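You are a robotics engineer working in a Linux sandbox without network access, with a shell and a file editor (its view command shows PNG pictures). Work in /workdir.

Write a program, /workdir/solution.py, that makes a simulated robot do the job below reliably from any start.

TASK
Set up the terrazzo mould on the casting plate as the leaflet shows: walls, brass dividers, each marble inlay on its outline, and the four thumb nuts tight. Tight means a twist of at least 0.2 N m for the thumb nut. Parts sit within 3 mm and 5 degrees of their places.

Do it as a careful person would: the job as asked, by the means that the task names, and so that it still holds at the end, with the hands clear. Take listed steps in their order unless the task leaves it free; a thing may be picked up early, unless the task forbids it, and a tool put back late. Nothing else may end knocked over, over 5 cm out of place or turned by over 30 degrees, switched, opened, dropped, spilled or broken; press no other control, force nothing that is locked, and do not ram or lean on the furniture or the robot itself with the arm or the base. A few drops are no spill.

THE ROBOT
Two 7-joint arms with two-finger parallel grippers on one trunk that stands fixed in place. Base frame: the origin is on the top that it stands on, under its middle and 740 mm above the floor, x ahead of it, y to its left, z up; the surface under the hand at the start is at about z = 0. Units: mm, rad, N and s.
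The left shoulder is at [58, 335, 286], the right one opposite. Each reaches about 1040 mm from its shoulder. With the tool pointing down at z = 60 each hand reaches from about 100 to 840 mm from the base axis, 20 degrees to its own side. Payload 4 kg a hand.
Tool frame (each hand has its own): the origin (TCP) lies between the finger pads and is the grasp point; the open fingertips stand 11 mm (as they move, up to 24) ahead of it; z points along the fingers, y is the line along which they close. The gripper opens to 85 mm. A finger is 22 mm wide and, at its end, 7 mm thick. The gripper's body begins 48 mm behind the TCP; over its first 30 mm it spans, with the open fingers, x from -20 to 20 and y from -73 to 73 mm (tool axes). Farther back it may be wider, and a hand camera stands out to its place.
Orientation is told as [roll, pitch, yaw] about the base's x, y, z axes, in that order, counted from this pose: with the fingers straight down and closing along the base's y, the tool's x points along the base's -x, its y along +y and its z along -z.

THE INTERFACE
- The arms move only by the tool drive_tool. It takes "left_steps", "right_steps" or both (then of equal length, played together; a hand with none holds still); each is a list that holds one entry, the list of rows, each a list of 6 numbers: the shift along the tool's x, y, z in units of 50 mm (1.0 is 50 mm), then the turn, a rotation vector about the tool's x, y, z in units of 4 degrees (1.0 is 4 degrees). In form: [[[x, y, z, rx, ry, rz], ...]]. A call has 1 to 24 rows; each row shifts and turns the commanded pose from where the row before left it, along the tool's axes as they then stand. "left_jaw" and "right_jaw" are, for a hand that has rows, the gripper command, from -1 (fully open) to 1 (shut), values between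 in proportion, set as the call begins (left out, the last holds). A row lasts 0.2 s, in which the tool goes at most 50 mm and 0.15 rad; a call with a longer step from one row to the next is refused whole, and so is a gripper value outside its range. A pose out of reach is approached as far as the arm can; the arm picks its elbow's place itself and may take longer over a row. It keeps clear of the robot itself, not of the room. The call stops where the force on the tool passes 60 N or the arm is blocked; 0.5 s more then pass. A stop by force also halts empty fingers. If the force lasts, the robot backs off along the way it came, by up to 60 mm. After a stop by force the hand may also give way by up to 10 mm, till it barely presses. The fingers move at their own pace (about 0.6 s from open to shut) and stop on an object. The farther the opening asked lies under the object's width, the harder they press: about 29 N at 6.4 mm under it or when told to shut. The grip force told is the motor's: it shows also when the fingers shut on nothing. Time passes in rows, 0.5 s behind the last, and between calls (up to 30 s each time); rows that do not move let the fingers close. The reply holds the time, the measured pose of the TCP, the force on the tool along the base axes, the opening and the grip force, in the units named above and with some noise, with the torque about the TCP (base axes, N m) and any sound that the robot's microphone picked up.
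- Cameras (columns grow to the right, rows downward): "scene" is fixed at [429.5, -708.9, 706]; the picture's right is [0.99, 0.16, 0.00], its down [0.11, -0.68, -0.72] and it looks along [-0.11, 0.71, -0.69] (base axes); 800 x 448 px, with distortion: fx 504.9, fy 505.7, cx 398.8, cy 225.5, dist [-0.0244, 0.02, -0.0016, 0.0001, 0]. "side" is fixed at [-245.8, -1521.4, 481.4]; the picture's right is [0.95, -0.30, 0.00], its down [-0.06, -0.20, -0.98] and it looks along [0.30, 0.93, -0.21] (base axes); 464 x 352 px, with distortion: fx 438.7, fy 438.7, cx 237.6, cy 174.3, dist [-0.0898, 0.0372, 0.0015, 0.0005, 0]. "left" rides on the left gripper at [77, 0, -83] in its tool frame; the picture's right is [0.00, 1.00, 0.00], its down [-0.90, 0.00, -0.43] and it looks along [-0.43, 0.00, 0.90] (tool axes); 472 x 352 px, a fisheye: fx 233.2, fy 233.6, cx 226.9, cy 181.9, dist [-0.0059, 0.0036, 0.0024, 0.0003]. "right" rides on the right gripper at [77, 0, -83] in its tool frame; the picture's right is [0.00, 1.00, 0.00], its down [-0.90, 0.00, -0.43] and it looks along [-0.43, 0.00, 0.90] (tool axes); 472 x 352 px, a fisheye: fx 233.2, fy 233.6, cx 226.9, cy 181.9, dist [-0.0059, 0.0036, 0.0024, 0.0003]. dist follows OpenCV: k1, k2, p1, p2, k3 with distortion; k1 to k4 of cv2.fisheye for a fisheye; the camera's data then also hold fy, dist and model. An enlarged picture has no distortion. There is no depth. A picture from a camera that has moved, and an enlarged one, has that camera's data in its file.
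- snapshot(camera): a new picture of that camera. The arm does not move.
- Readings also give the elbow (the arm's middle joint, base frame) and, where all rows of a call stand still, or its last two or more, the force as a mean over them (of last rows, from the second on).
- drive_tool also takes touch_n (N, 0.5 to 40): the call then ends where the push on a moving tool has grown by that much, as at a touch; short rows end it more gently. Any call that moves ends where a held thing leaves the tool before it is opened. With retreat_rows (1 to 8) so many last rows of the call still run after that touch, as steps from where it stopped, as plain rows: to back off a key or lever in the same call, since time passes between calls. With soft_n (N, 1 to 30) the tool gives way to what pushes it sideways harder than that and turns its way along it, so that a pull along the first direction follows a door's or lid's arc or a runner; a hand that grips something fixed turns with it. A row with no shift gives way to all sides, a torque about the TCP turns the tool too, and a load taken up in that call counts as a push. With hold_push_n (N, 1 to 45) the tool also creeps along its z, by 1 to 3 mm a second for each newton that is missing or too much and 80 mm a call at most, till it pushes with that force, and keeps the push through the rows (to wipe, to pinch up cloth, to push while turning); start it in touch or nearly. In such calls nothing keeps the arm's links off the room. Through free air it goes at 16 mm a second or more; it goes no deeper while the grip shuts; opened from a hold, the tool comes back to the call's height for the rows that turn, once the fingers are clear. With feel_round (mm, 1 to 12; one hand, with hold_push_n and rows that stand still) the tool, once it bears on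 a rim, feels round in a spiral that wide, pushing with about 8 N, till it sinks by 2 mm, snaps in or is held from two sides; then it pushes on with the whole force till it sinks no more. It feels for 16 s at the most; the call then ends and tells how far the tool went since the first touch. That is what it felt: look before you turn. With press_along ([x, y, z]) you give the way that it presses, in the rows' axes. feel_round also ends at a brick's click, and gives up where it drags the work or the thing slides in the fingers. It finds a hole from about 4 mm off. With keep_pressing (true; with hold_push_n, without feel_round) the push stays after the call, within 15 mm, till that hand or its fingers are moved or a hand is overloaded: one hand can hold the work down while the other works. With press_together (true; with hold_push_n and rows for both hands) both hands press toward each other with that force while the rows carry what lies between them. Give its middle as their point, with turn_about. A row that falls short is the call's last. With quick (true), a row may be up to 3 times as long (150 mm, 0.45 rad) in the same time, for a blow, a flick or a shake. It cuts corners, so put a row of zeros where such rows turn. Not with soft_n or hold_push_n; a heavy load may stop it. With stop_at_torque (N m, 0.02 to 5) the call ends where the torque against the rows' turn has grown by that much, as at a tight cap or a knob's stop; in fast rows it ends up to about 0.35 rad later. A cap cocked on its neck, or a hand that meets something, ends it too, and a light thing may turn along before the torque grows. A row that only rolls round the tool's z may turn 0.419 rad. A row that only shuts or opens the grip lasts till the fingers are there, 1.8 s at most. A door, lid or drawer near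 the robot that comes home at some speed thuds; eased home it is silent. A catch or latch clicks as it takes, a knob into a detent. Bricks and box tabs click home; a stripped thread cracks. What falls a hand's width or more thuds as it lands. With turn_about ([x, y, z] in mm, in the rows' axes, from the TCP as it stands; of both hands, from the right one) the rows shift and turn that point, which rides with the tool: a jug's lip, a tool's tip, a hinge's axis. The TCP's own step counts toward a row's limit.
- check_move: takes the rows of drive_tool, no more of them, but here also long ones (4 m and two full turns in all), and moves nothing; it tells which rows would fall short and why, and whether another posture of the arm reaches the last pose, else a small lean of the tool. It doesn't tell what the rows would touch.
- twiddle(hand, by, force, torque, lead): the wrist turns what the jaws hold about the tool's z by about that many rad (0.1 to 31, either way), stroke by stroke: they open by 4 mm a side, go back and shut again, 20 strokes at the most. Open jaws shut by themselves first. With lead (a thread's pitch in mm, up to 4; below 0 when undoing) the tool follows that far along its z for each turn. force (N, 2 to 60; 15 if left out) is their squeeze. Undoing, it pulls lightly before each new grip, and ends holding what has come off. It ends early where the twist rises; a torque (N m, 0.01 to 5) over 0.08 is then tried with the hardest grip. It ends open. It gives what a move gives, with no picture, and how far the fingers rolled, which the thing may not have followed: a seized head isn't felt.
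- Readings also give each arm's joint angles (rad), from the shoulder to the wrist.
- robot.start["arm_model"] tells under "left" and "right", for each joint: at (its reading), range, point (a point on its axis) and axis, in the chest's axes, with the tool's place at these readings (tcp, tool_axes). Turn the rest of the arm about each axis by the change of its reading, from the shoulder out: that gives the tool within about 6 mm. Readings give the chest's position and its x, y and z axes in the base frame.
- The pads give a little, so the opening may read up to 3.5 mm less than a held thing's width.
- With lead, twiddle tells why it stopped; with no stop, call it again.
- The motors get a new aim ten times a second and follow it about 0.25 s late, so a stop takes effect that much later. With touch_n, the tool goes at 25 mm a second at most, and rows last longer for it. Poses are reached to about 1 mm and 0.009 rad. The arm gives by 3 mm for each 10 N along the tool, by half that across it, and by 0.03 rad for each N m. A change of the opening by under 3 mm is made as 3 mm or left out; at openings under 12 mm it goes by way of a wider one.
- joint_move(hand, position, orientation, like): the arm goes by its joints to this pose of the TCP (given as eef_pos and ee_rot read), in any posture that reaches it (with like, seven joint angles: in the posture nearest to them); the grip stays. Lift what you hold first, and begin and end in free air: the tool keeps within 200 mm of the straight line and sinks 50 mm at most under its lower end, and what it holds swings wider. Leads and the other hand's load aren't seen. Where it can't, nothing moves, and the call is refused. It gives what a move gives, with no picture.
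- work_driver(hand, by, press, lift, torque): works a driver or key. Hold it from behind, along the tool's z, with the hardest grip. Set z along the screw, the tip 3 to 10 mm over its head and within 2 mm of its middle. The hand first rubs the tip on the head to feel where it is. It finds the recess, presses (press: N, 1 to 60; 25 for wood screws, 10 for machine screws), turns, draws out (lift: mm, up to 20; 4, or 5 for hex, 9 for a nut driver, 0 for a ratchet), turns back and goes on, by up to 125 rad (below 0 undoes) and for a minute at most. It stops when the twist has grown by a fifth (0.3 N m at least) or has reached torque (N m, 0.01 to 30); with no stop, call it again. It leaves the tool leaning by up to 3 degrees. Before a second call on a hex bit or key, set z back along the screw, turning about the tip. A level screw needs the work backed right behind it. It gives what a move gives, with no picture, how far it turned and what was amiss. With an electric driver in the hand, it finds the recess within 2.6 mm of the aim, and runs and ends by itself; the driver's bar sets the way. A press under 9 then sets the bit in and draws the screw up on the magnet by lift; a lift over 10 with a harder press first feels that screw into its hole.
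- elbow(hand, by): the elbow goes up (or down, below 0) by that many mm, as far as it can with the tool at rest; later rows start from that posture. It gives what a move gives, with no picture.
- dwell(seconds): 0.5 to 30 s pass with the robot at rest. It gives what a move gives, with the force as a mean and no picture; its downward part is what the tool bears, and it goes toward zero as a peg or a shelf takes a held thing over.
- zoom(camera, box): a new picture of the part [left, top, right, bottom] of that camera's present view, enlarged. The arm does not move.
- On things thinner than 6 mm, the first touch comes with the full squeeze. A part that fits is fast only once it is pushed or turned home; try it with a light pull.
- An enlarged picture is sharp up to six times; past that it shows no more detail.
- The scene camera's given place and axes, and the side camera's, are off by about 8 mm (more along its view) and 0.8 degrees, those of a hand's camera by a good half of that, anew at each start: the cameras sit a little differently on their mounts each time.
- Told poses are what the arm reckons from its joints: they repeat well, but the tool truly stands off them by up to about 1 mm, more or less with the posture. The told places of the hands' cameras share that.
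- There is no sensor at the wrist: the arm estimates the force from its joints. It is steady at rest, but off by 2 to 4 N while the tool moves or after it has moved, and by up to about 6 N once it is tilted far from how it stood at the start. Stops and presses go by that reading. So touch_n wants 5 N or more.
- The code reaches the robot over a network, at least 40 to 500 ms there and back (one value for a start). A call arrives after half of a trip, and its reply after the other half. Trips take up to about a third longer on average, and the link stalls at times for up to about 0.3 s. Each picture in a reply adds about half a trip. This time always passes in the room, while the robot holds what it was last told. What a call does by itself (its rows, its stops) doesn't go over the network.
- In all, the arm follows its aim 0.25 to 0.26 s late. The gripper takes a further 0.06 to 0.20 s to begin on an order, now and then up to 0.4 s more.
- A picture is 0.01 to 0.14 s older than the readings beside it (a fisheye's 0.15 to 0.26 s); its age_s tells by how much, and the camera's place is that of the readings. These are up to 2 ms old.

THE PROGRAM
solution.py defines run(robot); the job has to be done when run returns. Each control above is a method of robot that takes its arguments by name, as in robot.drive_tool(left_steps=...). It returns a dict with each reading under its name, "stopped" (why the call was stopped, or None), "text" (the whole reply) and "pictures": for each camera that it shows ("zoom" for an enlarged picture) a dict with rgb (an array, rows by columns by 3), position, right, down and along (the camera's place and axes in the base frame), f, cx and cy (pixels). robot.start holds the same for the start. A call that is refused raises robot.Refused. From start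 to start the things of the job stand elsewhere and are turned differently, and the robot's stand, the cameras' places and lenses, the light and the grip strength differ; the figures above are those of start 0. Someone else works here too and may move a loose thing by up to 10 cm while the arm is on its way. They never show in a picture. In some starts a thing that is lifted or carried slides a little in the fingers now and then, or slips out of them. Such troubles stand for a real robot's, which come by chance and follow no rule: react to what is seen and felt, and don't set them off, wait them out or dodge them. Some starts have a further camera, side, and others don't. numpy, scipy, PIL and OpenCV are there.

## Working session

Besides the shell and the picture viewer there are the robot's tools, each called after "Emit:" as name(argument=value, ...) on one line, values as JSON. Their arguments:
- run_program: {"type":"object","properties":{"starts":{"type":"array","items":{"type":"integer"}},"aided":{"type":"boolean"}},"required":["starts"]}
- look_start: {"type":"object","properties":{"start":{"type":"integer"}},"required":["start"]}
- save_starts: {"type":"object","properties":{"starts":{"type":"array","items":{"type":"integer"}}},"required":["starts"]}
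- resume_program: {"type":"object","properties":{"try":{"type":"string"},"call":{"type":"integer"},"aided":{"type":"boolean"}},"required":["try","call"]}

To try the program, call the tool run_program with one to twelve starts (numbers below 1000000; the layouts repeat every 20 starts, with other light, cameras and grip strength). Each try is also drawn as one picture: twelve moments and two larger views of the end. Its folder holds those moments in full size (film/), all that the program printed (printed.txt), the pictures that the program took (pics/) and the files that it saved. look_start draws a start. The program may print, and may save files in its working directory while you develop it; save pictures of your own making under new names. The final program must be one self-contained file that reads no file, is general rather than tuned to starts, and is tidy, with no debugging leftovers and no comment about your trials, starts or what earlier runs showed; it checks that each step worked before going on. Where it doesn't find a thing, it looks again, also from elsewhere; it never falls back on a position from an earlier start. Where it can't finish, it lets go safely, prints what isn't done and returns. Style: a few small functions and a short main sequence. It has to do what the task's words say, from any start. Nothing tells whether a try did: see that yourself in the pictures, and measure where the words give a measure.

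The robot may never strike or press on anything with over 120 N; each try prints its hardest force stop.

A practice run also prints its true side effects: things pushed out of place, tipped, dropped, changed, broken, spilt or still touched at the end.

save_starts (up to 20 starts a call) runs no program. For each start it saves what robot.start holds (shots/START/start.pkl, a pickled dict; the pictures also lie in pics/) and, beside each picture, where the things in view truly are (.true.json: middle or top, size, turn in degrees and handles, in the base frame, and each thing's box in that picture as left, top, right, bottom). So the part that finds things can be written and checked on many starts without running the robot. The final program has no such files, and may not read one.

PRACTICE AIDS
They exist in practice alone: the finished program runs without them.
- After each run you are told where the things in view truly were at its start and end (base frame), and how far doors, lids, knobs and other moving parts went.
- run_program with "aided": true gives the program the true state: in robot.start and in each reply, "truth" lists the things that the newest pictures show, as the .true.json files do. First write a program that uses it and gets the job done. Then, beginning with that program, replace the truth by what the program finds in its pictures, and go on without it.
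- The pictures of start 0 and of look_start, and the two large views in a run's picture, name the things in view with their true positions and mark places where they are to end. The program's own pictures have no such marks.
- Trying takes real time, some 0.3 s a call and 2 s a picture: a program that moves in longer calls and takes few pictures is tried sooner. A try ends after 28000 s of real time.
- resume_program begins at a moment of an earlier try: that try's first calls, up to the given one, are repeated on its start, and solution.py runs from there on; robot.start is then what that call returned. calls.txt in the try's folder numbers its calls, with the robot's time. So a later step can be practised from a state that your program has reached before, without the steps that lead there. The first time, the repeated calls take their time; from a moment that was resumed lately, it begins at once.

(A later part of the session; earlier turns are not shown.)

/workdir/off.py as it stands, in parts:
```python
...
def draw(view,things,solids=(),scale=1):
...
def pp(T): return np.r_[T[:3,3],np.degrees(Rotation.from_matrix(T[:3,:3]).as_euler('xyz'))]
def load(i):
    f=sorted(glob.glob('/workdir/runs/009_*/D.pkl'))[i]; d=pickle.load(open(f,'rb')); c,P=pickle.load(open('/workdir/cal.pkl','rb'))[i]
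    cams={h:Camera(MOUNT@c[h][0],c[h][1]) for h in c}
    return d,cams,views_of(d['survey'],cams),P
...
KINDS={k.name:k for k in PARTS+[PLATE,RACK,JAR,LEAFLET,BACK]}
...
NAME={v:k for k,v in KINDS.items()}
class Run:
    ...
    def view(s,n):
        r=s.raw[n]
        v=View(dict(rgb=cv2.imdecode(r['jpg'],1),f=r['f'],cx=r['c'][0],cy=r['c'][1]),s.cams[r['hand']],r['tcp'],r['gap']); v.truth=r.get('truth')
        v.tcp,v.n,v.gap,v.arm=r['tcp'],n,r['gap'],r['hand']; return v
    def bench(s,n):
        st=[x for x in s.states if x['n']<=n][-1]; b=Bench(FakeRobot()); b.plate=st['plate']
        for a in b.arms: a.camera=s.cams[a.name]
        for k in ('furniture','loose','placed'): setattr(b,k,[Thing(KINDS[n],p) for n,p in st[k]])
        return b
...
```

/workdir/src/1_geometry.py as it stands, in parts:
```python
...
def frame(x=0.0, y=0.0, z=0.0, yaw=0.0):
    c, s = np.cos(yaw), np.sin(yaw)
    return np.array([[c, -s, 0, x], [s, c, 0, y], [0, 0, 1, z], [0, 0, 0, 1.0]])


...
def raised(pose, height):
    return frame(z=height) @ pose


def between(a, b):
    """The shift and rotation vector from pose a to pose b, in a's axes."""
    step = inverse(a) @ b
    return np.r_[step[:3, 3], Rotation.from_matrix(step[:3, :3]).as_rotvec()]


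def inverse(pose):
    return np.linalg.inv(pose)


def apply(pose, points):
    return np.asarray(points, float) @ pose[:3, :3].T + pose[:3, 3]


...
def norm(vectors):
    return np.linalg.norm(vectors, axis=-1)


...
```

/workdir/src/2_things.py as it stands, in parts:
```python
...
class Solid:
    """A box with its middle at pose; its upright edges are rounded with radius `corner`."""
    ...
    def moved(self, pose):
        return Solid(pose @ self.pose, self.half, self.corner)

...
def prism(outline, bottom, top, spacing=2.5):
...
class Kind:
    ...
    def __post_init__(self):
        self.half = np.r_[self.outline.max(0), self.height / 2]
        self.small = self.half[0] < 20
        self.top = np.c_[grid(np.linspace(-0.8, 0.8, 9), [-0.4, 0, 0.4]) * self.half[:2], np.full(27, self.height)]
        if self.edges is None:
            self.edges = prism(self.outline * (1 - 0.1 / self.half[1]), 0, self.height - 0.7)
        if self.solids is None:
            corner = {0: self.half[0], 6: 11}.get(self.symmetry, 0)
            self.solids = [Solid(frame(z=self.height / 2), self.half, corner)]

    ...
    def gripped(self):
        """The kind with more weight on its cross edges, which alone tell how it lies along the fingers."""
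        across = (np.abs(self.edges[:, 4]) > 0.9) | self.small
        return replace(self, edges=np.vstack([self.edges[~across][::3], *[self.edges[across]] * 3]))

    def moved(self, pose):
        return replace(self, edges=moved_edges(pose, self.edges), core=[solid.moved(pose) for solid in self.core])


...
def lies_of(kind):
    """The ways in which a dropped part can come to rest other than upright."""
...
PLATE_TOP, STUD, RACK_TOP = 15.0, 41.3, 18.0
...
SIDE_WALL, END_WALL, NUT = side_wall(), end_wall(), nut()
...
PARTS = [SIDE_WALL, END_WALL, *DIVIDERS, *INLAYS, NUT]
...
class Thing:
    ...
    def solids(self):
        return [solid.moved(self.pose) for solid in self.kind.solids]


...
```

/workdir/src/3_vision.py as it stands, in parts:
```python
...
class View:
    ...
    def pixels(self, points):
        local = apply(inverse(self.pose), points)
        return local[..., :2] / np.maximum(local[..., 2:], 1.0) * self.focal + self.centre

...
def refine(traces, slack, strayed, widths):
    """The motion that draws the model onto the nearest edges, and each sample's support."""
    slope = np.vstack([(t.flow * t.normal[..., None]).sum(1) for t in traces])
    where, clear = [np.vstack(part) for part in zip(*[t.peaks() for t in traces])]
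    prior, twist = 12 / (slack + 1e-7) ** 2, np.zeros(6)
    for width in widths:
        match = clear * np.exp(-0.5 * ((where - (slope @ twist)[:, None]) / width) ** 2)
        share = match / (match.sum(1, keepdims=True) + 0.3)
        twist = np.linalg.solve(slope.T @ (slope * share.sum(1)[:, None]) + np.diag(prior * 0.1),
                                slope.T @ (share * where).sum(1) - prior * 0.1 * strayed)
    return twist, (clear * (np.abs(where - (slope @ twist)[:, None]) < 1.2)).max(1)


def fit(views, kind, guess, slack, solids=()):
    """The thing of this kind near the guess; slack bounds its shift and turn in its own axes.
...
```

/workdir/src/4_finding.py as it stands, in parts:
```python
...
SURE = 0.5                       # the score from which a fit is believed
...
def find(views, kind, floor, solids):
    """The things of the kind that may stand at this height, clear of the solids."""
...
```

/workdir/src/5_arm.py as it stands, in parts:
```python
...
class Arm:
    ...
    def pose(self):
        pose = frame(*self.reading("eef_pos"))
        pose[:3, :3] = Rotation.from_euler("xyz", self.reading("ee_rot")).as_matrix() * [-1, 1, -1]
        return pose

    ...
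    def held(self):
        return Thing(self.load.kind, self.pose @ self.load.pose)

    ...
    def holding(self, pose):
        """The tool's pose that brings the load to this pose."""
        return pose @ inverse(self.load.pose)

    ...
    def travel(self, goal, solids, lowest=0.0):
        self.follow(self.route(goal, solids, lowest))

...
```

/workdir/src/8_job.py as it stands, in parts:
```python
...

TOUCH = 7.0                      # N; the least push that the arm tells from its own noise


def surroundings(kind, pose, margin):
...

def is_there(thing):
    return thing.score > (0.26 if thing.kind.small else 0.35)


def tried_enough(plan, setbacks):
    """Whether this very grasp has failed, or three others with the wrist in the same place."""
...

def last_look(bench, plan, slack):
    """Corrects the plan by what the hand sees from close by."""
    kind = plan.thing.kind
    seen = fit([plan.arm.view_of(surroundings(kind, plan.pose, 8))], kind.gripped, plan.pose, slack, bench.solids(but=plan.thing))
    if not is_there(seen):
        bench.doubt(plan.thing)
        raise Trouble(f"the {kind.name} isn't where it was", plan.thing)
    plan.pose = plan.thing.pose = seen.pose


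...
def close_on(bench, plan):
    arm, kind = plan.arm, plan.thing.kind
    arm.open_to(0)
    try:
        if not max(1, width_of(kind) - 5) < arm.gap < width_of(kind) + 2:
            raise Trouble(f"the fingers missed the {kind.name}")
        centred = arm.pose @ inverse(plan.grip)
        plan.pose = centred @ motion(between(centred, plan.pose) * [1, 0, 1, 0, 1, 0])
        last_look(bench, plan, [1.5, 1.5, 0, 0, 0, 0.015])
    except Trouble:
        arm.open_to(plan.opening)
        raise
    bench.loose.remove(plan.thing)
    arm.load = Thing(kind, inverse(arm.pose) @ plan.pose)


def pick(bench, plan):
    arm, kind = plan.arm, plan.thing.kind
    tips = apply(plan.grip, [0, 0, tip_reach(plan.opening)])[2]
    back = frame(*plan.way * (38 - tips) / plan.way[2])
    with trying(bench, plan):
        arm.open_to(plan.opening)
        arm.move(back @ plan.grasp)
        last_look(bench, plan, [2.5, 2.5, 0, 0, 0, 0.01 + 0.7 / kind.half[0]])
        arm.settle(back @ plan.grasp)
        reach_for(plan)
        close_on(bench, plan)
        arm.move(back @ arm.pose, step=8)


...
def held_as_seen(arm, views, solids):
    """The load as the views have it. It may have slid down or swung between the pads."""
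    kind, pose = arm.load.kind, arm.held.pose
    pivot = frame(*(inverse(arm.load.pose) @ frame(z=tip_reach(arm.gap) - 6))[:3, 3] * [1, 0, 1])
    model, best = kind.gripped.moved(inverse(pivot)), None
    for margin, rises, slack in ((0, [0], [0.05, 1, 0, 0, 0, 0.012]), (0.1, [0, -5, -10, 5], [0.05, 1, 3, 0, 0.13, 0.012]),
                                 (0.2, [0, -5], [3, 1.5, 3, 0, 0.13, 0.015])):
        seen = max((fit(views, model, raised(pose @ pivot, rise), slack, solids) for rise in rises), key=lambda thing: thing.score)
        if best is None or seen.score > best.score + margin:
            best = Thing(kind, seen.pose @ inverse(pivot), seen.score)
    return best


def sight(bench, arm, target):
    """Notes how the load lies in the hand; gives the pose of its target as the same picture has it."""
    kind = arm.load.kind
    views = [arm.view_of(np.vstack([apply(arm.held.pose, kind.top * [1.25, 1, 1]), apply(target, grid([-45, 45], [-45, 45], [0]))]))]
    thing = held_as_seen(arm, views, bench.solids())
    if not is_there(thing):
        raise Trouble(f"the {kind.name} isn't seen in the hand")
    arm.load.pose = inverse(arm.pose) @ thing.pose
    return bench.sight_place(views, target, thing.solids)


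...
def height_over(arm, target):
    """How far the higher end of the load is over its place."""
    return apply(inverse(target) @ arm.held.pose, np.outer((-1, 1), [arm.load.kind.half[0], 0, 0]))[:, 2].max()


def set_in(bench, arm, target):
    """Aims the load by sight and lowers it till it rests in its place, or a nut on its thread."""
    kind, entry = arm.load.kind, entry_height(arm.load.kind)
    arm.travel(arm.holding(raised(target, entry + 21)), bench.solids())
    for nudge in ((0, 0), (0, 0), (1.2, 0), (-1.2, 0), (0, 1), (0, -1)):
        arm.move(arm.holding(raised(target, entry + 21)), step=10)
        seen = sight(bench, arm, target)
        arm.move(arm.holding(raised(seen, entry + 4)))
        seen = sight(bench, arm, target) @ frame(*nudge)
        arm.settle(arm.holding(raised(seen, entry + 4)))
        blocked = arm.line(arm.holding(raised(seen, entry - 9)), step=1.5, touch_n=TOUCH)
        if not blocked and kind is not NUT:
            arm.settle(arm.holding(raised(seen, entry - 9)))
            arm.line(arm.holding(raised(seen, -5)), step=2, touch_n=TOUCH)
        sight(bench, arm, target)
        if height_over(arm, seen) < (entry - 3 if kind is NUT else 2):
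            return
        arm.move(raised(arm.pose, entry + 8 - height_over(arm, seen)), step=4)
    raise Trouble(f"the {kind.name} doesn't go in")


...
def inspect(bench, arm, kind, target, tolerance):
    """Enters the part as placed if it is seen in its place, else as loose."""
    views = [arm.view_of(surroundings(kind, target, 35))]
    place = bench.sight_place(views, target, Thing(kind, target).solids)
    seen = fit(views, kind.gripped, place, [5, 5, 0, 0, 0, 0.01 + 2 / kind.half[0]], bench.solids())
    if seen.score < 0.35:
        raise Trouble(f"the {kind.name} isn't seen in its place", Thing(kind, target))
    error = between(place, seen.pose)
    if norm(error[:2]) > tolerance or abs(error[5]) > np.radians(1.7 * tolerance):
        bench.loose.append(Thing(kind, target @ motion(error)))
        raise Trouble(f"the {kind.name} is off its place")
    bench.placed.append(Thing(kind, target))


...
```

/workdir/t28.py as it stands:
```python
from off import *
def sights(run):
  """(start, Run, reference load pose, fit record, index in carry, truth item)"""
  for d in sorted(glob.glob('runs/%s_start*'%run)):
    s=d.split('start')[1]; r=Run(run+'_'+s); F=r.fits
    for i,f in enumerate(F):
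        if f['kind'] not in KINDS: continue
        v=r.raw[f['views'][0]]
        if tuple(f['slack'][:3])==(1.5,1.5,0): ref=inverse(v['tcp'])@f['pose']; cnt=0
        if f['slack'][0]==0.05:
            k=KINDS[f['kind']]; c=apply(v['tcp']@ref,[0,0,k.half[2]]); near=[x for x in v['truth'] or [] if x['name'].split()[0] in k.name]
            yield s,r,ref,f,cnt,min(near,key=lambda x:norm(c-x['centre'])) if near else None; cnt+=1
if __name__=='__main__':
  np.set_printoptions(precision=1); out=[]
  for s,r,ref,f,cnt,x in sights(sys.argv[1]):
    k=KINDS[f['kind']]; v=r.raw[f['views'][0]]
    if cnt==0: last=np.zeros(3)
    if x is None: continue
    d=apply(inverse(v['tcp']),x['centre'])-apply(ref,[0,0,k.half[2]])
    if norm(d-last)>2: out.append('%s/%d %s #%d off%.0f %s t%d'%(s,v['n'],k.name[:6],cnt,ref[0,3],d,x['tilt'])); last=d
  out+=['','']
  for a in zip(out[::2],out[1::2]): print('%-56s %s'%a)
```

```bash
cd /workdir && cat > t36.py <<'E'
from t28 import *
np.set_printoptions(precision=1)
class A: pass
want=sys.argv[2:]; out=[]
for s,r,ref,f,cnt,x in sights(sys.argv[1]):
    if s not in want: continue
    k=KINDS[f['kind']]; v=r.view(f['views'][0])
    if cnt==0: load=Thing(k,ref.copy())
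    a=A(); a.load=load; a.held=Thing(k,v.tcp@load.pose); a.gap=v.gap
    t=held_as_seen(a,[v],[Solid(*q) for q in f['solids']]); step=between(a.held.pose,t.pose)
    load.pose=inverse(v.tcp)@t.pose
    e=(np.array(x['centre'])-apply(t.pose,[0,0,k.half[2]]))@t.pose[:3,:3] if x else np.zeros(3)*np.nan
    out.append((s,v.n,k.name,cnt,t.score,step,e,x['tilt'] if x else 0,np.degrees(np.arccos(t.pose[2,2]))))
pickle.dump(out,open('v/s%s.pkl'%want[0],'wb'))
E
(python t36.py 013 10 11 12 13 14 15 & python t36.py 013 16 17 18 19 2 7; wait); cat > t37.py <<'E'
from off import *
np.set_printoptions(precision=1)
out=pickle.load(open('v/s10.pkl','rb'))+pickle.load(open('v/s16.pkl','rb'))
for k in PARTS:
    o=[x for x in out if x[2]==k.name]; e=np.array([x[6] for x in o]); print('%-20s n%d minscore'%(k.name,len(o)),np.sort([x[4] for x in o])[:3]*100,'err mean',np.nanmean(e,0),'sd',np.nanstd(e,0),'moved',sum(abs(x[5][2])>.1 for x in o))
for x in out:
    if abs(x[6][0])>2 or abs(x[6][2])>2.2 or abs(x[7]-x[8])>2 or (x[2]=='thumb nut' and abs(x[5][2])>.1): print(x[:4],'%.2f'%x[4],x[5][:3],round(np.degrees(x[5][4]),1),'err',x[6],'tilt',x[7],round(x[8],1))
E
python -W ignore t37.py
```

```text
side wall            n114 minscore [42.7 43.5 44. ] err mean [-0.1 -0.1 -0.3] sd [0.6 0.6 0.7] moved 18
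end wall             n108 minscore [46.  50.  50.7] err mean [-0.3 -0.2 -0.3] sd [0.5 0.4 0.7] moved 27
long divider         n36 minscore [56.2 56.3 56.6] err mean [-0.   0.1 -0. ] sd [0.4 0.5 0.3] moved 0
short divider        n108 minscore [66.6 68.9 69.4] err mean [-0.2  0.2 -0.1] sd [0.4 0.4 0.9] moved 6
black hexagon inlay  n69 minscore [52.1 56.1 56.6] err mean [0.1 0.2 0.1] sd [0.4 0.5 0.4] moved 4
blue round inlay     n63 minscore [47.  50.3 52.5] err mean [0.1 0.3 0.1] sd [0.5 0.4 0.5] moved 6
red square inlay     n72 minscore [64.1 65.1 65.2] err mean [0.2 0.3 0. ] sd [0.5 0.5 0.4] moved 8
green round inlay    n60 minscore [50.  52.6 53. ] err mean [0.3 0.3 0.1] sd [0.7 0.5 0.6] moved 9
thumb nut            n201 minscore [69.2 71.1 71.2] err mean [nan nan nan] sd [nan nan nan] moved 5
('10', 124, 'side wall', 2) 0.54 [-0.  -0.1 -0. ] -0.0 err [ 0.   0.2 -0.8] tilt 0 2.3
('10', 137, 'side wall', 5) 0.58 [-0.  0. -0.] -0.0 err [-0.1 -0.1 -0.7] tilt 0 2.1
('10', 195, 'end wall', 0) 0.63 [0.8 0.  1.6] -2.8 err [-0.3 -0.8 -1.1] tilt 0 3.2
('10', 197, 'end wall', 1) 0.61 [ 0. -0. -0.] 0.0 err [ 0.3 -0.3 -1.1] tilt 0 2.7
('10', 201, 'end wall', 2) 0.46 [ 0.  0. -0.] 0.0 err [-0.5 -0.6 -1.4] tilt 0 2.7
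('10', 587, 'green round inlay', 2) 0.78 [-2.9  0.1 -2.2] 2.8 err [3.  0.2 2. ] tilt 2 2.9
('10', 680, 'thumb nut', 2) 0.85 [ 0.4 -0.   0.8] -1.9 err [nan nan nan] tilt 0 1.6
('11', 171, 'end wall', 1) 0.77 [-1.   0.   1.3] 3.1 err [ 0.1  0.6 -1. ] tilt 1 4.3
('11', 293, 'short divider', 2) 0.79 [0.5 0.2 7.3] -2.4 err [-0.5  0.5 -7.2] tilt 0 2.4
('11', 616, 'red square inlay', 1) 0.84 [-0.   0.1 -0. ] 0.0 err [1.  0.2 0.5] tilt 0 2.1
('12', 121, 'side wall', 2) 0.53 [ 0.1 -0.1  0. ] 0.0 err [-0.   0.5 -0.9] tilt 0 2.3
('12', 190, 'end wall', 2) 0.63 [ 1.3  0.3 -3.2] -4.7 err [ 0.  -1.3  3.1] tilt 0 4.7
('12', 767, 'thumb nut', 2) 0.87 [0.4 0.1 0.5] -2.1 err [nan nan nan] tilt 0 1.9
('14', 308, 'short divider', 2) 0.78 [-0.7 -0.   1.4] 3.4 err [ 0.1  0.3 -1.2] tilt 0 3.5
('14', 776, 'thumb nut', 2) 0.87 [ 0.3 -0.1 -3.6] -1.2 err [nan nan nan] tilt 0 1.2
('15', 180, 'end wall', 0) 0.62 [-0.5  0.1  2.3] 1.9 err [-1.   0.1 -2.6] tilt 0 1.6
('15', 410, 'blue round inlay', 0) 0.64 [ 0.3 -0.   0.1] -1.8 err [-0.5 -0.5  0.4] tilt 0 2.3
('16', 290, 'end wall', 2) 0.62 [-0.6 -0.1  2.2] 2.4 err [-0.1  0.1 -2.1] tilt 0 2.3
('16', 382, 'short divider', 2) 0.80 [ 0.1 -0.2  5.1] -0.7 err [-0.9  0.8 -5.1] tilt 0 0.6
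('17', 380, 'blue round inlay', 0) 0.64 [ 0.4 -0.   0. ] -2.0 err [-0.1  0.1 -0.4] tilt 0 2.1
('17', 382, 'blue round inlay', 1) 0.57 [-0. -0.  0.] 0.0 err [0.2 0.1 0.3] tilt 3 0.6
('17', 442, 'red square inlay', 0) 0.86 [ 0.4 -0.1  0. ] -2.0 err [ 0.5  0.2 -0.3] tilt 0 2.1
('17', 500, 'green round inlay', 0) 0.64 [ 0.4  0.1 -0.2] -2.1 err [ 0.2 -0.2  0.1] tilt 0 2.3
('17', 502, 'green round inlay', 1) 0.68 [-0. -0.  0.] 0.0 err [0.6 0.3 0.3] tilt 3 0.5
('17', 505, 'green round inlay', 2) 0.60 [0.  0.1 0. ] 0.0 err [0.5 0.2 0.6] tilt 3 0.4
('17', 563, 'green round inlay', 0) 0.69 [ 0.4 -0.  -0. ] -1.8 err [ 0.6  0.9 -0.4] tilt 0 2.2
('17', 675, 'thumb nut', 2) 0.91 [0.2 0.  1.5] -1.0 err [nan nan nan] tilt 0 1.0
('18', 453, 'blue round inlay', 1) 0.56 [-0. -0. -0.] -0.0 err [-0.1  0.4 -0. ] tilt 3 0.7
('18', 458, 'blue round inlay', 2) 0.71 [-3.2  0.1 -2.8] 2.2 err [3.  0.5 2.5] tilt 2 2.2
('19', 423, 'blue round inlay', 0) 0.68 [ 0.4  0.1 -0.2] -2.3 err [0.  0.5 0.6] tilt 0 2.3
('19', 430, 'blue round inlay', 2) 0.63 [ 0.  0. -0.] 0.0 err [0.6 0.  0.9] tilt 3 0.2
('19', 494, 'red square inlay', 0) 0.85 [ 0.4  0.  -0.2] -2.3 err [ 0.5 -0.3  0.6] tilt 0 2.2
('19', 524, 'red square inlay', 1) 0.83 [ 0.4 -0.   0. ] -2.2 err [ 0.6  0.7 -0.3] tilt 0 2.2
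('19', 627, 'thumb nut', 2) 0.91 [ 0.4 -0.   0.9] -2.1 err [nan nan nan] tilt 0 2.1
('2', 441, 'blue round inlay', 1) 0.61 [ 0.  0. -0.] 0.0 err [0.  0.2 0.5] tilt 3 0.7
('2', 609, 'green round inlay', 0) 0.57 [ 0.4 -0.1  0.1] -1.9 err [-0.5 -0.  -0.1] tilt 0 2.0
('2', 620, 'green round inlay', 2) 0.72 [-4.1  0.1 -3.3] 3.6 err [3.7 0.4 3. ] tilt 2 3.7
('7', 127, 'side wall', 5) 0.59 [-0.  -0.1 -0. ] -0.0 err [ 0.6  0.3 -0.5] tilt 0 2.3
('7', 488, 'red square inlay', 0) 0.83 [ 0.6 -0.3 -0.4] -2.7 err [-0.1 -0.   0.1] tilt 0 3.0/workdir/t36.py:13: RuntimeWarning: invalid value encountered in arccos
  out.append((s,v.n,k.name,cnt,t.score,step,e,x['tilt'] if x else 0,np.degrees(np.arccos(t.pose[2,2]))))
/workdir/t36.py:13: RuntimeWarning: invalid value encountered in arccos
  out.append((s,v.n,k.name,cnt,t.score,step,e,x['tilt'] if x else 0,np.degrees(np.arccos(t.pose[2,2]))))
```

```bash
cd /workdir && python - <<'E'
def sub(fn,a,b,n=1):
    s=open(fn).read(); assert s.count(a)>=1,(fn,a); open(fn,'w').write(s.replace(a,b,n))
f='src/8_job.py'
sub(f,'''    model, best = kind.gripped.moved(inverse(pivot)), None
    for margin, rises, slack in ((0, [0], [0.05, 1, 0, 0, 0, 0.012]), (0.1, [0, -5, -10, 5], [0.05, 1, 3, 0, 0.13, 0.012]),
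                                 (0.2, [0, -5], [3, 1.5, 3, 0, 0.13, 0.015])):
''','''    model, swing, best = kind.gripped.moved(inverse(pivot)), 0.13 * (abs(pivot[0, 3]) > 10), None
    for margin, rises, slack in ((0, [0], [0.05, 1, 0.5, 0, 0, 0.012]), (0.1, [0, -5, -10, 5], [0.05, 1, 3, 0, swing, 0.012]),
                                 (0.2, [0, -5], [3, 1.5, 3, 0, 0.13, 0.015])):
''')
sub(f,'''        sight(bench, arm, target)
        if height_over(arm, seen) < (entry - 3 if kind is NUT else 2):
            return
''','''        if height_over(arm, seen) > home:
            sight(bench, arm, target)
        if height_over(arm, seen) <= home:
            return
''')
sub(f,'''    arm.travel(arm.holding(raised(target, entry + 21)), bench.solids())
''','''    home = entry - 3 if kind is NUT else 2
    arm.travel(arm.holding(raised(target, entry + 21)), bench.solids())
''')
sub('t36.py',"    t=held_as_seen(","    if cnt%3==2 and a.held.pose[2,3]<(53.3 if k is NUT else 17): continue\n    t=held_as_seen(")
E
(python -W ignore t36.py 013 10 11 12 13 14 15 & python -W ignore t36.py 013 16 17 18 19 2 7; wait); python -W ignore t37.py
```

```text
side wall            n79 minscore [36.9 42.6 42.7] err mean [-0.1 -0.1 -0.1] sd [0.5 0.6 1. ] moved 45
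end wall             n82 minscore [51.6 52.5 53.1] err mean [-0.3 -0.2 -0.3] sd [0.5 0.4 0.4] moved 44
long divider         n24 minscore [54.4 56.6 56.7] err mean [0.  0.2 0.1] sd [0.4 0.5 0.4] moved 13
short divider        n72 minscore [77.2 78.7 81.2] err mean [-0.2  0.2  0.1] sd [0.4 0.4 0.4] moved 20
black hexagon inlay  n46 minscore [58.8 60.2 61. ] err mean [0.1 0.2 0.3] sd [0.4 0.5 0.4] moved 13
blue round inlay     n42 minscore [50.2 50.8 52.3] err mean [0.5 0.2 0.8] sd [0.8 0.4 0.9] moved 19
red square inlay     n49 minscore [62.7 63.2 64.3] err mean [0.3 0.3 0.2] sd [0.5 0.5 0.5] moved 27
green round inlay    n40 minscore [43.5 43.5 44.3] err mean [0.2 0.3 0.2] sd [0.5 0.5 0.5] moved 15
thumb nut            n165 minscore [69.2 69.9 70. ] err mean [nan nan nan] sd [nan nan nan] moved 6
('10', 488, 'blue round inlay', 0) 0.67 [-2.9 -0.  -2.6] 1.0 err [3.4 0.2 2.9] tilt 0 1.2
('10', 490, 'blue round inlay', 1) 0.65 [-0.   0.  -0.1] -0.0 err [2.9 0.2 3.3] tilt 1 2.5
('12', 421, 'blue round inlay', 0) 0.72 [-0.8 -0.  -1.9] -2.2 err [1.6 1.  2. ] tilt 0 2.1
('12', 423, 'blue round inlay', 1) 0.67 [0.  0.1 0.1] 0.0 err [0.6 0.5 1.6] tilt 0 2.1
('12', 673, 'thumb nut', 5) 0.84 [ 0.  -0.   0.1] -0.0 err [nan nan nan] tilt 0 0.2
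('14', 776, 'thumb nut', 2) 0.85 [-0.  -0.1 -3.6] -0.0 err [nan nan nan] tilt 0 0.1
('14', 829, 'thumb nut', 2) 0.77 [-0.  -0.   0.2] -0.0 err [nan nan nan] tilt 0 0.2
('15', 410, 'blue round inlay', 0) 0.74 [-0.4  0.  -1.2] -2.3 err [ 0.4 -0.5  1.7] tilt 0 2.7
('15', 631, 'thumb nut', 3) 0.80 [ 0.  -0.   0.1] 0.0 err [nan nan nan] tilt 0 0.1
('17', 380, 'blue round inlay', 0) 0.71 [-0.5  0.  -1.4] -2.3 err [0.9 0.1 1. ] tilt 0 2.4
('17', 382, 'blue round inlay', 1) 0.68 [0. 0. 0.] 0.0 err [1.2 0.1 1.7] tilt 3 0.3
('18', 451, 'blue round inlay', 0) 0.71 [-0.7  0.  -1.7] -2.4 err [1.4 0.8 2.1] tilt 0 2.6
('18', 453, 'blue round inlay', 1) 0.66 [ 0.  -0.   0.1] 0.0 err [1.1 0.3 1.7] tilt 3 0.2
('19', 423, 'blue round inlay', 0) 0.73 [-0.2  0.1 -1. ] -2.3 err [0.7 0.5 1.4] tilt 0 2.3
('2', 439, 'blue round inlay', 0) 0.72 [-0.5 -0.  -1.6] -2.4 err [0.8 0.7 1.4] tilt 0 2.4
('2', 441, 'blue round inlay', 1) 0.71 [0.  0.  0.1] 0.0 err [1.1 0.1 2.1] tilt 3 0.2
('2', 721, 'thumb nut', 5) 0.88 [-0.  -0.   0.1] -0.0 err [nan nan nan] tilt 0 0.2
('7', 428, 'blue round inlay', 0) 0.75 [-0.3  0.  -1.2] -2.2 err [1.  0.7 1.3] tilt 0 2.2
('7', 488, 'red square inlay', 0) 0.87 [-0.3 -0.3 -1.3] -2.1 err [ 0.7 -0.   0.9] tilt 0 2.4
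('7', 796, 'thumb nut', 0) 0.82 [0.  0.  0.1] -0.0 err [nan nan nan] tilt 0 0.4
```

```bash
cd /workdir && cat > t38.py <<'E'
from t28 import *
ims=[]
for s,r,ref,f,cnt,x in sights('013'):
    if (s,f['views'][0]) in (('10',488),('12',421),('18',451),('2',439),('7',488),('17',500)):
        k=KINDS[f['kind']]; v=r.view(f['views'][0]); t=Thing(k,v.tcp@ref)
        c=v.pixels(apply(t.pose,[0,0,12])).astype(int)
        for th in ([],[t]):
            im=draw(v,th,scale=3); ims.append(im[max(0,3*c[1]-220):3*c[1]+220,max(0,3*c[0]-200):3*c[0]+200])
cv2.imwrite('v/a.png',mosaic(ims,4))
E
python t38.py
```

```text
(no output)
```

View /workdir/v/a.png

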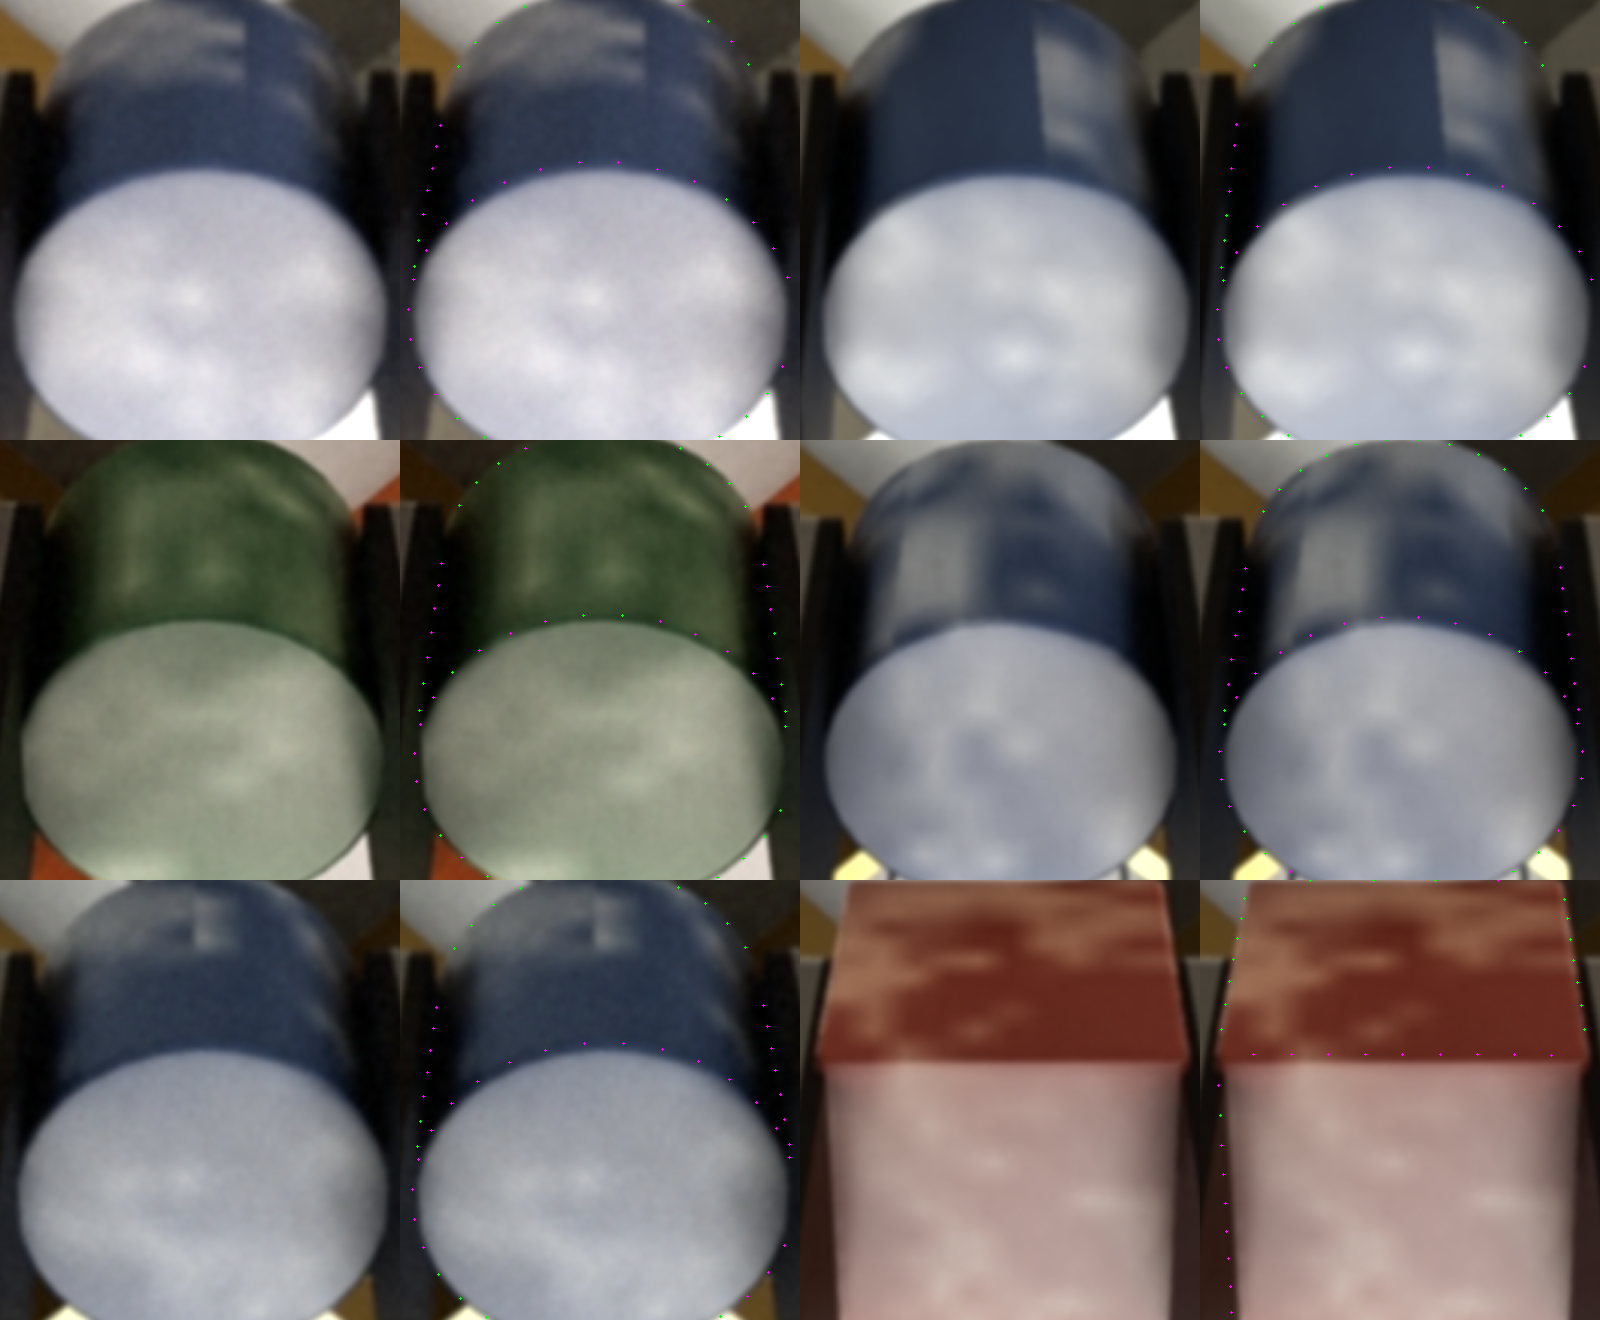

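```bash
cd /workdir && cat > t39.py <<'E'
from off import *
np.set_printoptions(precision=2)
def model(k,inset,z,binset):
    top=prism(k.outline*(1-inset/k.half[1]),0,z); side=prism(k.outline,0.3,23.5); bot=prism(k.outline*(1-binset/k.half[1]),binset*0+0.3,23.5)
    return replace(k,edges=np.vstack([top[abs(top[:,2]-z)<.01],side[side[:,12]==2],bot[(abs(bot[:,2]-.3)<.01)]]))
data=[]
for s in (10,12,14,17,19,2,7):
    r=Run('013_%d'%s)
    for f in r.fits:
        if f['kind'] in sys.argv[1].split(',') and tuple(f['slack'][:3]) in ((2.5,2.5,0),(1.5,1.5,0),(5,5,0)) and f['score']>.4:
            data.append((r.view(f['views'][0]),f))
data=data[::1 if len(data)<70 else 2]; print(len(data))
for inset,z in [(None,None)]+[(i,z) for i in (0.1,0.3,0.5) for z in (23.3,23.7,24.0)]:
    o={2.5:[],1.5:[],5:[]}
    for v,f in data:
        k=KINDS[f['kind']]; m=k if inset is None else model(k,inset,z,0.1)
        t=fit([v],m,f['pose'],[1.5,1.5,0,0,0,0.02],[Solid(*q) for q in f['solids']])
        o[f['slack'][0]].append([t.score,((t.pose-f['pose'])[:3,3]@v.tcp[:3,:3])[0]])
    print(inset,z,*[np.mean(a,0) for a in o.values()],flush=True)
E
(python t39.py "blue round inlay,green round inlay" > v/o1.txt & python t39.py "red square inlay,black hexagon inlay" > v/o2.txt; wait); paste v/o1.txt v/o2.txt
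```

```text
49	50
None None [ 0.67 -0.  ] [0.56 0.  ] [ 0.81 -0.  ]	None None [0.78 0.02] [ 0.6 -0. ] [ 0.84 -0.  ]
0.1 23.3 [0.65 0.01] [0.53 0.04] [0.8  0.03]	0.1 23.3 [0.75 0.01] [ 0.59 -0.01] [0.84 0.01]
0.1 23.7 [0.67 0.28] [0.53 0.32] [0.78 0.18]	0.1 23.7 [0.76 0.21] [0.59 0.42] [0.84 0.18]
0.1 24.0 [0.67 0.49] [0.48 0.56] [0.78 0.31]	0.1 24.0 [0.73 0.34] [0.56 0.74] [0.82 0.31]
0.3 23.3 [ 0.66 -0.14] [ 0.5  -0.17] [0.82 0.05]	0.3 23.3 [ 0.71 -0.11] [ 0.6  -0.21] [0.84 0.02]
0.3 23.7 [0.68 0.11] [0.55 0.14] [0.81 0.2 ]	0.3 23.7 [0.74 0.17] [0.6  0.23] [0.84 0.2 ]
0.3 24.0 [0.68 0.25] [0.56 0.34] [0.81 0.33]	0.3 24.0 [0.74 0.3 ] [0.6  0.53] [0.84 0.34]
0.5 23.3 [ 0.63 -0.07] [ 0.52 -0.22] [0.74 0.05]	0.5 23.3 [ 0.7  -0.29] [ 0.67 -0.29] [0.78 0.  ]
0.5 23.7 [0.67 0.09] [0.59 0.1 ] [0.76 0.16]	0.5 23.7 [ 0.72 -0.05] [0.7  0.16] [0.79 0.18]
0.5 24.0 [0.67 0.25] [0.61 0.29] [0.76 0.28]	0.5 24.0 [0.72 0.16] [0.69 0.44] [0.79 0.32]
```

```bash
cd /workdir && python - <<'E'
def sub(fn,a,b,n=1):
    s=open(fn).read(); assert s.count(a)>=1,(fn,a); open(fn,'w').write(s.replace(a,b,n))
f='src/8_job.py'
sub(f,'''    model, swing, best = kind.gripped.moved(inverse(pivot)), 0.13 * (abs(pivot[0, 3]) > 10), None
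    for margin, rises, slack in ((0, [0], [0.05, 1, 0.5, 0, 0, 0.012]), (0.1, [0, -5, -10, 5], [0.05, 1, 3, 0, swing, 0.012]),
                                 (0.2, [0, -5], [3, 1.5, 3, 0, 0.13, 0.015])):
''','''    model, swing, best = kind.gripped.moved(inverse(pivot)), 0.13 * (abs(pivot[0, 3]) > 10), None
    ways = [(0, [0], [0.05, 1, 0.5, 0, 0, 0.012]), (0.1, [0, -5, -10, 5], [0.05, 1, 3, 0, swing, 0.012])]
    for margin, rises, slack in ways if kind.small else ways + [(0.2, [0, -5], [3, 1.5, 3, 0, 0.13, 0.015])]:
''')
sub('src/2_things.py',"prism(self.outline * (1 - 0.1 / self.half[1]), 0, self.height - 0.7)","prism(self.outline * (1 - 0.3 / self.half[1]), 0.3, self.height - 0.3)")
f='src/3_vision.py'
sub(f,'''    prior, twist = 12 / (slack + 1e-7) ** 2, np.zeros(6)
    for width in widths:
        match = clear * np.exp(-0.5 * ((where - (slope @ twist)[:, None]) / width) ** 2)
''','''    blur = np.maximum(1, 0.33 * norm(slope[:, :3]))[:, None]     # bevels widen an edge that is seen from close by
    prior, twist = 12 / (slack + 1e-7) ** 2, np.zeros(6)
    for width in widths:
        match = clear * np.exp(-0.5 * ((where - (slope @ twist)[:, None]) / (width * blur)) ** 2)
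''')
sub(f,"< 1.2)).max(1)","< 1.2 * blur)).max(1)")
E
cat > t40.py <<'E'
# score distributions of last looks / inspects with the present code, and the same with the thing absent (shifted guess)
from off import *
np.set_printoptions(precision=2)
o={}
for s in sys.argv[1:]:
    r=Run('013_'+s)
    for f in r.fits:
        sl=tuple(f['slack'][:3])
        if f['kind'] in KINDS and sl in ((2.5,2.5,0),(1.5,1.5,0),(5,5,0)) and f['score']>.3:
            k=KINDS[f['kind']]; v=r.view(f['views'][0]); S=[Solid(*q) for q in f['solids']]
            t=fit([v],k.gripped,f['guess'],f['slack'],S)
            sh=[fit([v],k.gripped,f['guess']@frame(x,y),f['slack'],S).score for x,y in ((14,0),(8,9))] if sl[0]==2.5 else [0,0]
            o.setdefault((k.name,sl[0]),[]).append([t.score,((t.pose-f['pose'])[:3,3]@v.tcp[:3,:3])[0],*sh])
pickle.dump(o,open('v/q%s.pkl'%sys.argv[1],'wb'))
E
(python t40.py 10 11 12 13 14 15 & python t40.py 16 17 18 19 2 7; wait); python - <<'E'
import pickle,numpy as np
np.set_printoptions(precision=2,suppress=True)
a,b=[pickle.load(open('/workdir/v/q%s.pkl'%s,'rb')) for s in (10,16)]
for k in a:
    x=np.array(a[k]+b.get(k,[])); print('%-28s'%str(k),'min',np.sort(x[:,0])[:3],'med %.2f dx %.2f sd %.2f'%(np.median(x[:,0]),x[:,1].mean(),x[:,1].std()),'shifted max',x[:,2:].max(0) if k[1]==2.5 else '')
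E
(python -W ignore t36.py 013 10 11 12 13 14 15 & python -W ignore t36.py 013 16 17 18 19 2 7; wait); sed -i 's/abs(x\[5\]\[2\])>.1)/abs(x[5][2])>.7)/g' t37.py; python -W ignore t37.py
```

```text
('side wall', 2.5)           min [0.47 0.51 0.53] med 0.61 dx -0.01 sd 0.02 shifted max [0.29 0.24]
('side wall', 1.5)           min [0.46 0.46 0.49] med 0.53 dx -0.01 sd 0.03 shifted max 
('side wall', 5)             min [0.51 0.57 0.63] med 0.69 dx 0.00 sd 0.00 shifted max 
('end wall', 2.5)            min [0.6  0.63 0.64] med 0.74 dx -0.13 sd 0.19 shifted max [0.37 0.31]
('end wall', 1.5)            min [0.55 0.55 0.56] med 0.67 dx -0.09 sd 0.19 shifted max 
('end wall', 5)              min [0.58 0.62 0.64] med 0.75 dx -0.08 sd 0.18 shifted max 
('long divider', 2.5)        min [0.72 0.73 0.74] med 0.83 dx 0.01 sd 0.01 shifted max [0.42 0.38]
('long divider', 1.5)        min [0.56 0.58 0.61] med 0.66 dx 0.00 sd 0.01 shifted max 
('long divider', 5)          min [0.75 0.76 0.76] med 0.78 dx 0.00 sd 0.00 shifted max 
('short divider', 2.5)       min [0.69 0.8  0.83] med 0.89 dx -0.00 sd 0.01 shifted max [0.63 0.46]
('short divider', 1.5)       min [0.69 0.71 0.76] med 0.86 dx 0.00 sd 0.00 shifted max 
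('short divider', 5)         min [0.82 0.83 0.83] med 0.87 dx 0.00 sd 0.00 shifted max 
('black hexagon inlay', 2.5) min [0.79 0.8  0.81] med 0.86 dx 0.30 sd 0.17 shifted max [0.42 0.35]
('black hexagon inlay', 1.5) min [0.63 0.64 0.66] med 0.73 dx 0.28 sd 0.23 shifted max 
('black hexagon inlay', 5)   min [0.76 0.76 0.8 ] med 0.84 dx 0.23 sd 0.03 shifted max 
('blue round inlay', 2.5)    min [0.8  0.81 0.83] med 0.87 dx 0.24 sd 0.12 shifted max [0.43 0.36]
('blue round inlay', 1.5)    min [0.6  0.66 0.67] med 0.75 dx 0.29 sd 0.10 shifted max 
('blue round inlay', 5)      min [0.81 0.81 0.84] med 0.89 dx 0.27 sd 0.02 shifted max 
('red square inlay', 2.5)    min [0.87 0.87 0.88] med 0.91 dx 0.39 sd 0.35 shifted max [0.56 0.37]
('red square inlay', 1.5)    min [0.66 0.7  0.7 ] med 0.81 dx 0.37 sd 0.31 shifted max 
('red square inlay', 5)      min [0.86 0.86 0.87] med 0.91 dx 0.25 sd 0.02 shifted max 
('green round inlay', 2.5)   min [0.78 0.79 0.79] med 0.84 dx 0.20 sd 0.17 shifted max [0.43 0.33]
('green round inlay', 1.5)   min [0.45 0.46 0.47] med 0.70 dx 0.26 sd 0.14 shifted max 
('green round inlay', 5)     min [0.8  0.8  0.81] med 0.87 dx 0.28 sd 0.02 shifted max 
('thumb nut', 2.5)           min [0.74 0.78 0.84] med 0.92 dx 0.03 sd 0.02 shifted max [0.39 0.31]
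('thumb nut', 1.5)           min [0.76 0.82 0.84] med 0.90 dx 0.03 sd 0.01 shifted max 
('thumb nut', 5)             min [0.78 0.79 0.81] med 0.90 dx 0.00 sd 0.00 shifted max 
side wall            n79 minscore [38.1 42.4 42.6] err mean [-0.1 -0.1 -0.1] sd [0.5 0.6 0.9] moved 46
end wall             n83 minscore [58.5 59.7 60.6] err mean [-0.2 -0.2 -0.3] sd [0.5 0.4 0.4] moved 44
long divider         n24 minscore [53.4 55.3 56.5] err mean [0.  0.2 0.1] sd [0.4 0.5 0.4] moved 13
short divider        n72 minscore [77.2 78.7 81.9] err mean [-0.2  0.2  0.1] sd [0.4 0.4 0.4] moved 22
black hexagon inlay  n46 minscore [63.5 65.9 66.9] err mean [0.  0.1 0.4] sd [0.4 0.5 0.4] moved 19
blue round inlay     n42 minscore [68.5 69.5 72.7] err mean [0.  0.2 0.4] sd [0.4 0.4 0.4] moved 21
red square inlay     n49 minscore [68.3 69.6 72.6] err mean [0.2 0.3 0.3] sd [0.5 0.4 0.4] moved 25
green round inlay    n40 minscore [66.6 68.7 69.4] err mean [0.1 0.2 0.3] sd [0.5 0.5 0.3] moved 19
thumb nut            n165 minscore [75.5 76.5 76.7] err mean [nan nan nan] sd [nan nan nan] moved 9
('14', 776, 'thumb nut', 2) 0.90 [-0.  -0.  -3.6] -0.0 err [nan nan nan] tilt 0 0.1
```

```bash
cd /workdir && python - <<'E'
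def sub(fn,a,b,n=1):
    s=open(fn).read(); assert s.count(a)>=1,(fn,a); open(fn,'w').write(s.replace(a,b,n))
f='src/8_job.py'
sub(f,'''def is_there(thing):
    return thing.score > (0.26 if thing.kind.small else 0.35)


''','')
sub(f,'''TOUCH = 7.0                      # N; the least push that the arm tells from its own noise
''','''TOUCH = 7.0                      # N; the least push that the arm tells from its own noise
FAINT = 0.32                     # the least score of a part that is partly hidden by the fingers or the mould
''')
sub(f,"def last_look(bench, plan, slack):","def last_look(bench, plan, slack, least):")
sub(f,"    if not is_there(seen):","    if seen.score < least:")
sub(f,"[1.5, 1.5, 0, 0, 0, 0.015])\n    except","[1.5, 1.5, 0, 0, 0, 0.015], FAINT)\n    except")
sub(f,"0.01 + 0.7 / kind.half[0]])","0.01 + 0.7 / kind.half[0]], SURE if kind.small else FAINT)")
sub(f,"    if not is_there(thing):","    if thing.score < FAINT:")
sub(f,"    if seen.score < 0.35:","    if seen.score < FAINT:")
E
grep -n -A12 "slipped out call 706" runs/013_start15/log.txt | cut -c1-150; grep -n -A9 "slipped out" runs/013_start16/log.txt | cut -c1-130
cat > t41.py <<'E'
from off import *
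tag,name=sys.argv[1:3]; r=Run(tag); kind=KINDS[name]; ims=[]
for n in map(int,sys.argv[3:]):
    ns=[k for k in (n,n+1) if k in r.raw]; views=[r.view(k) for k in ns]; b=r.bench(n); t=time.time()
    b.loose=[x for x in b.loose if x.kind.part is not kind]
    stands=[(kind,0),(kind,PLATE_TOP),*itertools.product(lies_of(kind),(0,PLATE_TOP if kind.small else RACK_TOP))]
    found=sorted([x for lie,fl in stands for x in find(views,lie,fl,b.solids())],key=lambda x:-x.score)
    seen=set(); print(n,'%.0fs'%(time.time()-t),len(found))
    for x in found:
        key=(x.kind,tuple((x.pose[:2,3]/25).round()))
        if key not in seen and x.score>.35: seen.add(key); print('   ',NAME[x.kind],'%.2f'%x.score,pp(x.pose).round())
    for v in views:
        c=v.pixels(found[0].pose[:3,3]).astype(int)
        if (c>0).all() and (c<v.size).all():
            im=cv2.copyMakeBorder(draw(v,found[:1],scale=3),200,200,200,200,0); ims.append(im[3*c[1]:3*c[1]+400,3*c[0]:3*c[0]+400])
cv2.imwrite('v/%s.png'%tag,mosaic(ims,4))
E
```

```text
1052:  !! the thumb nut slipped out call 706
1053-  recover
1054-     #707 r 10  t1364 [99.5, 177.3, 115.6] F [1.0, -1.0, -1.3] g 0.0   
1055- LOOK_FOR thumb nut [ 99.14 177.67  31.2 ]
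1056-     #708 r 5  t1366 [98.6, 177.6, 219.7] F [1.0, 0.1, 0.2] g 0.0   
1057-     #709 r 1 {'right_jaw': -1.0} t1368 [98.6, 177.5, 219.3] F [1.0, 0.1, 0.3] g 85.2   
1058-  find thumb nut 2 []
1059-     #712 r 24  t1375 [90.8, 68.0, 219.4] F [0.8, 0.0, -1.1] g 85.2   
1060-     #713 r 11  t1378 [99.2, 177.1, 219.3] F [0.6, 0.1, 0.3] g 85.2   
1061-     #714 r 1 {'right_jaw': -1.0} t1379 [99.2, 176.9, 219.5] F [0.6, 0.0, 0.5] g 85.2   
1062-  find thumb nut 2 []
1063-     #717 r 24  t1387 [412.9, -425.2, 295.9] F [0.0, -0.6, -0.5] g 85.2   
1064-     #718 r 10  t1391 [267.5, -569.6, 321.5] F [1.6, -0.6, -0.1] g 85.2   
630:  !! the black hexagon inlay slipped out call 435
631-  recover
632-     #436 r 6  t612 [497.3, -26.1, 115.5] F [1.5, -0.4, -1.4] g 0.0   
633- LOOK_FOR black hexagon inlay [497.43 -26.35  45.2 ]
634-     #437 r 5  t613 [496.6, -26.3, 219.7] F [-0.4, 0.2, 0.2] g 0.0   
635-     #438 r 1 {'right_jaw': -1.0} t615 [496.7, -26.3, 219.5] F [-0.5, 0.2, 0.0] g 85.1   
636-  find black hexagon inlay 1 []
637-     #441 r 15  t619 [498.1, -26.7, 219.7] F [1.2, 0.3, -1.5] g 85.1   
638-     #442 r 1 {'right_jaw': -1.0} t620 [498.1, -26.7, 219.6] F [1.4, 0.3, -1.5] g 85.1   
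639-  find black hexagon inlay 1 [(0.53, [516.7, -9.2, 0.0, 38.4])]
```

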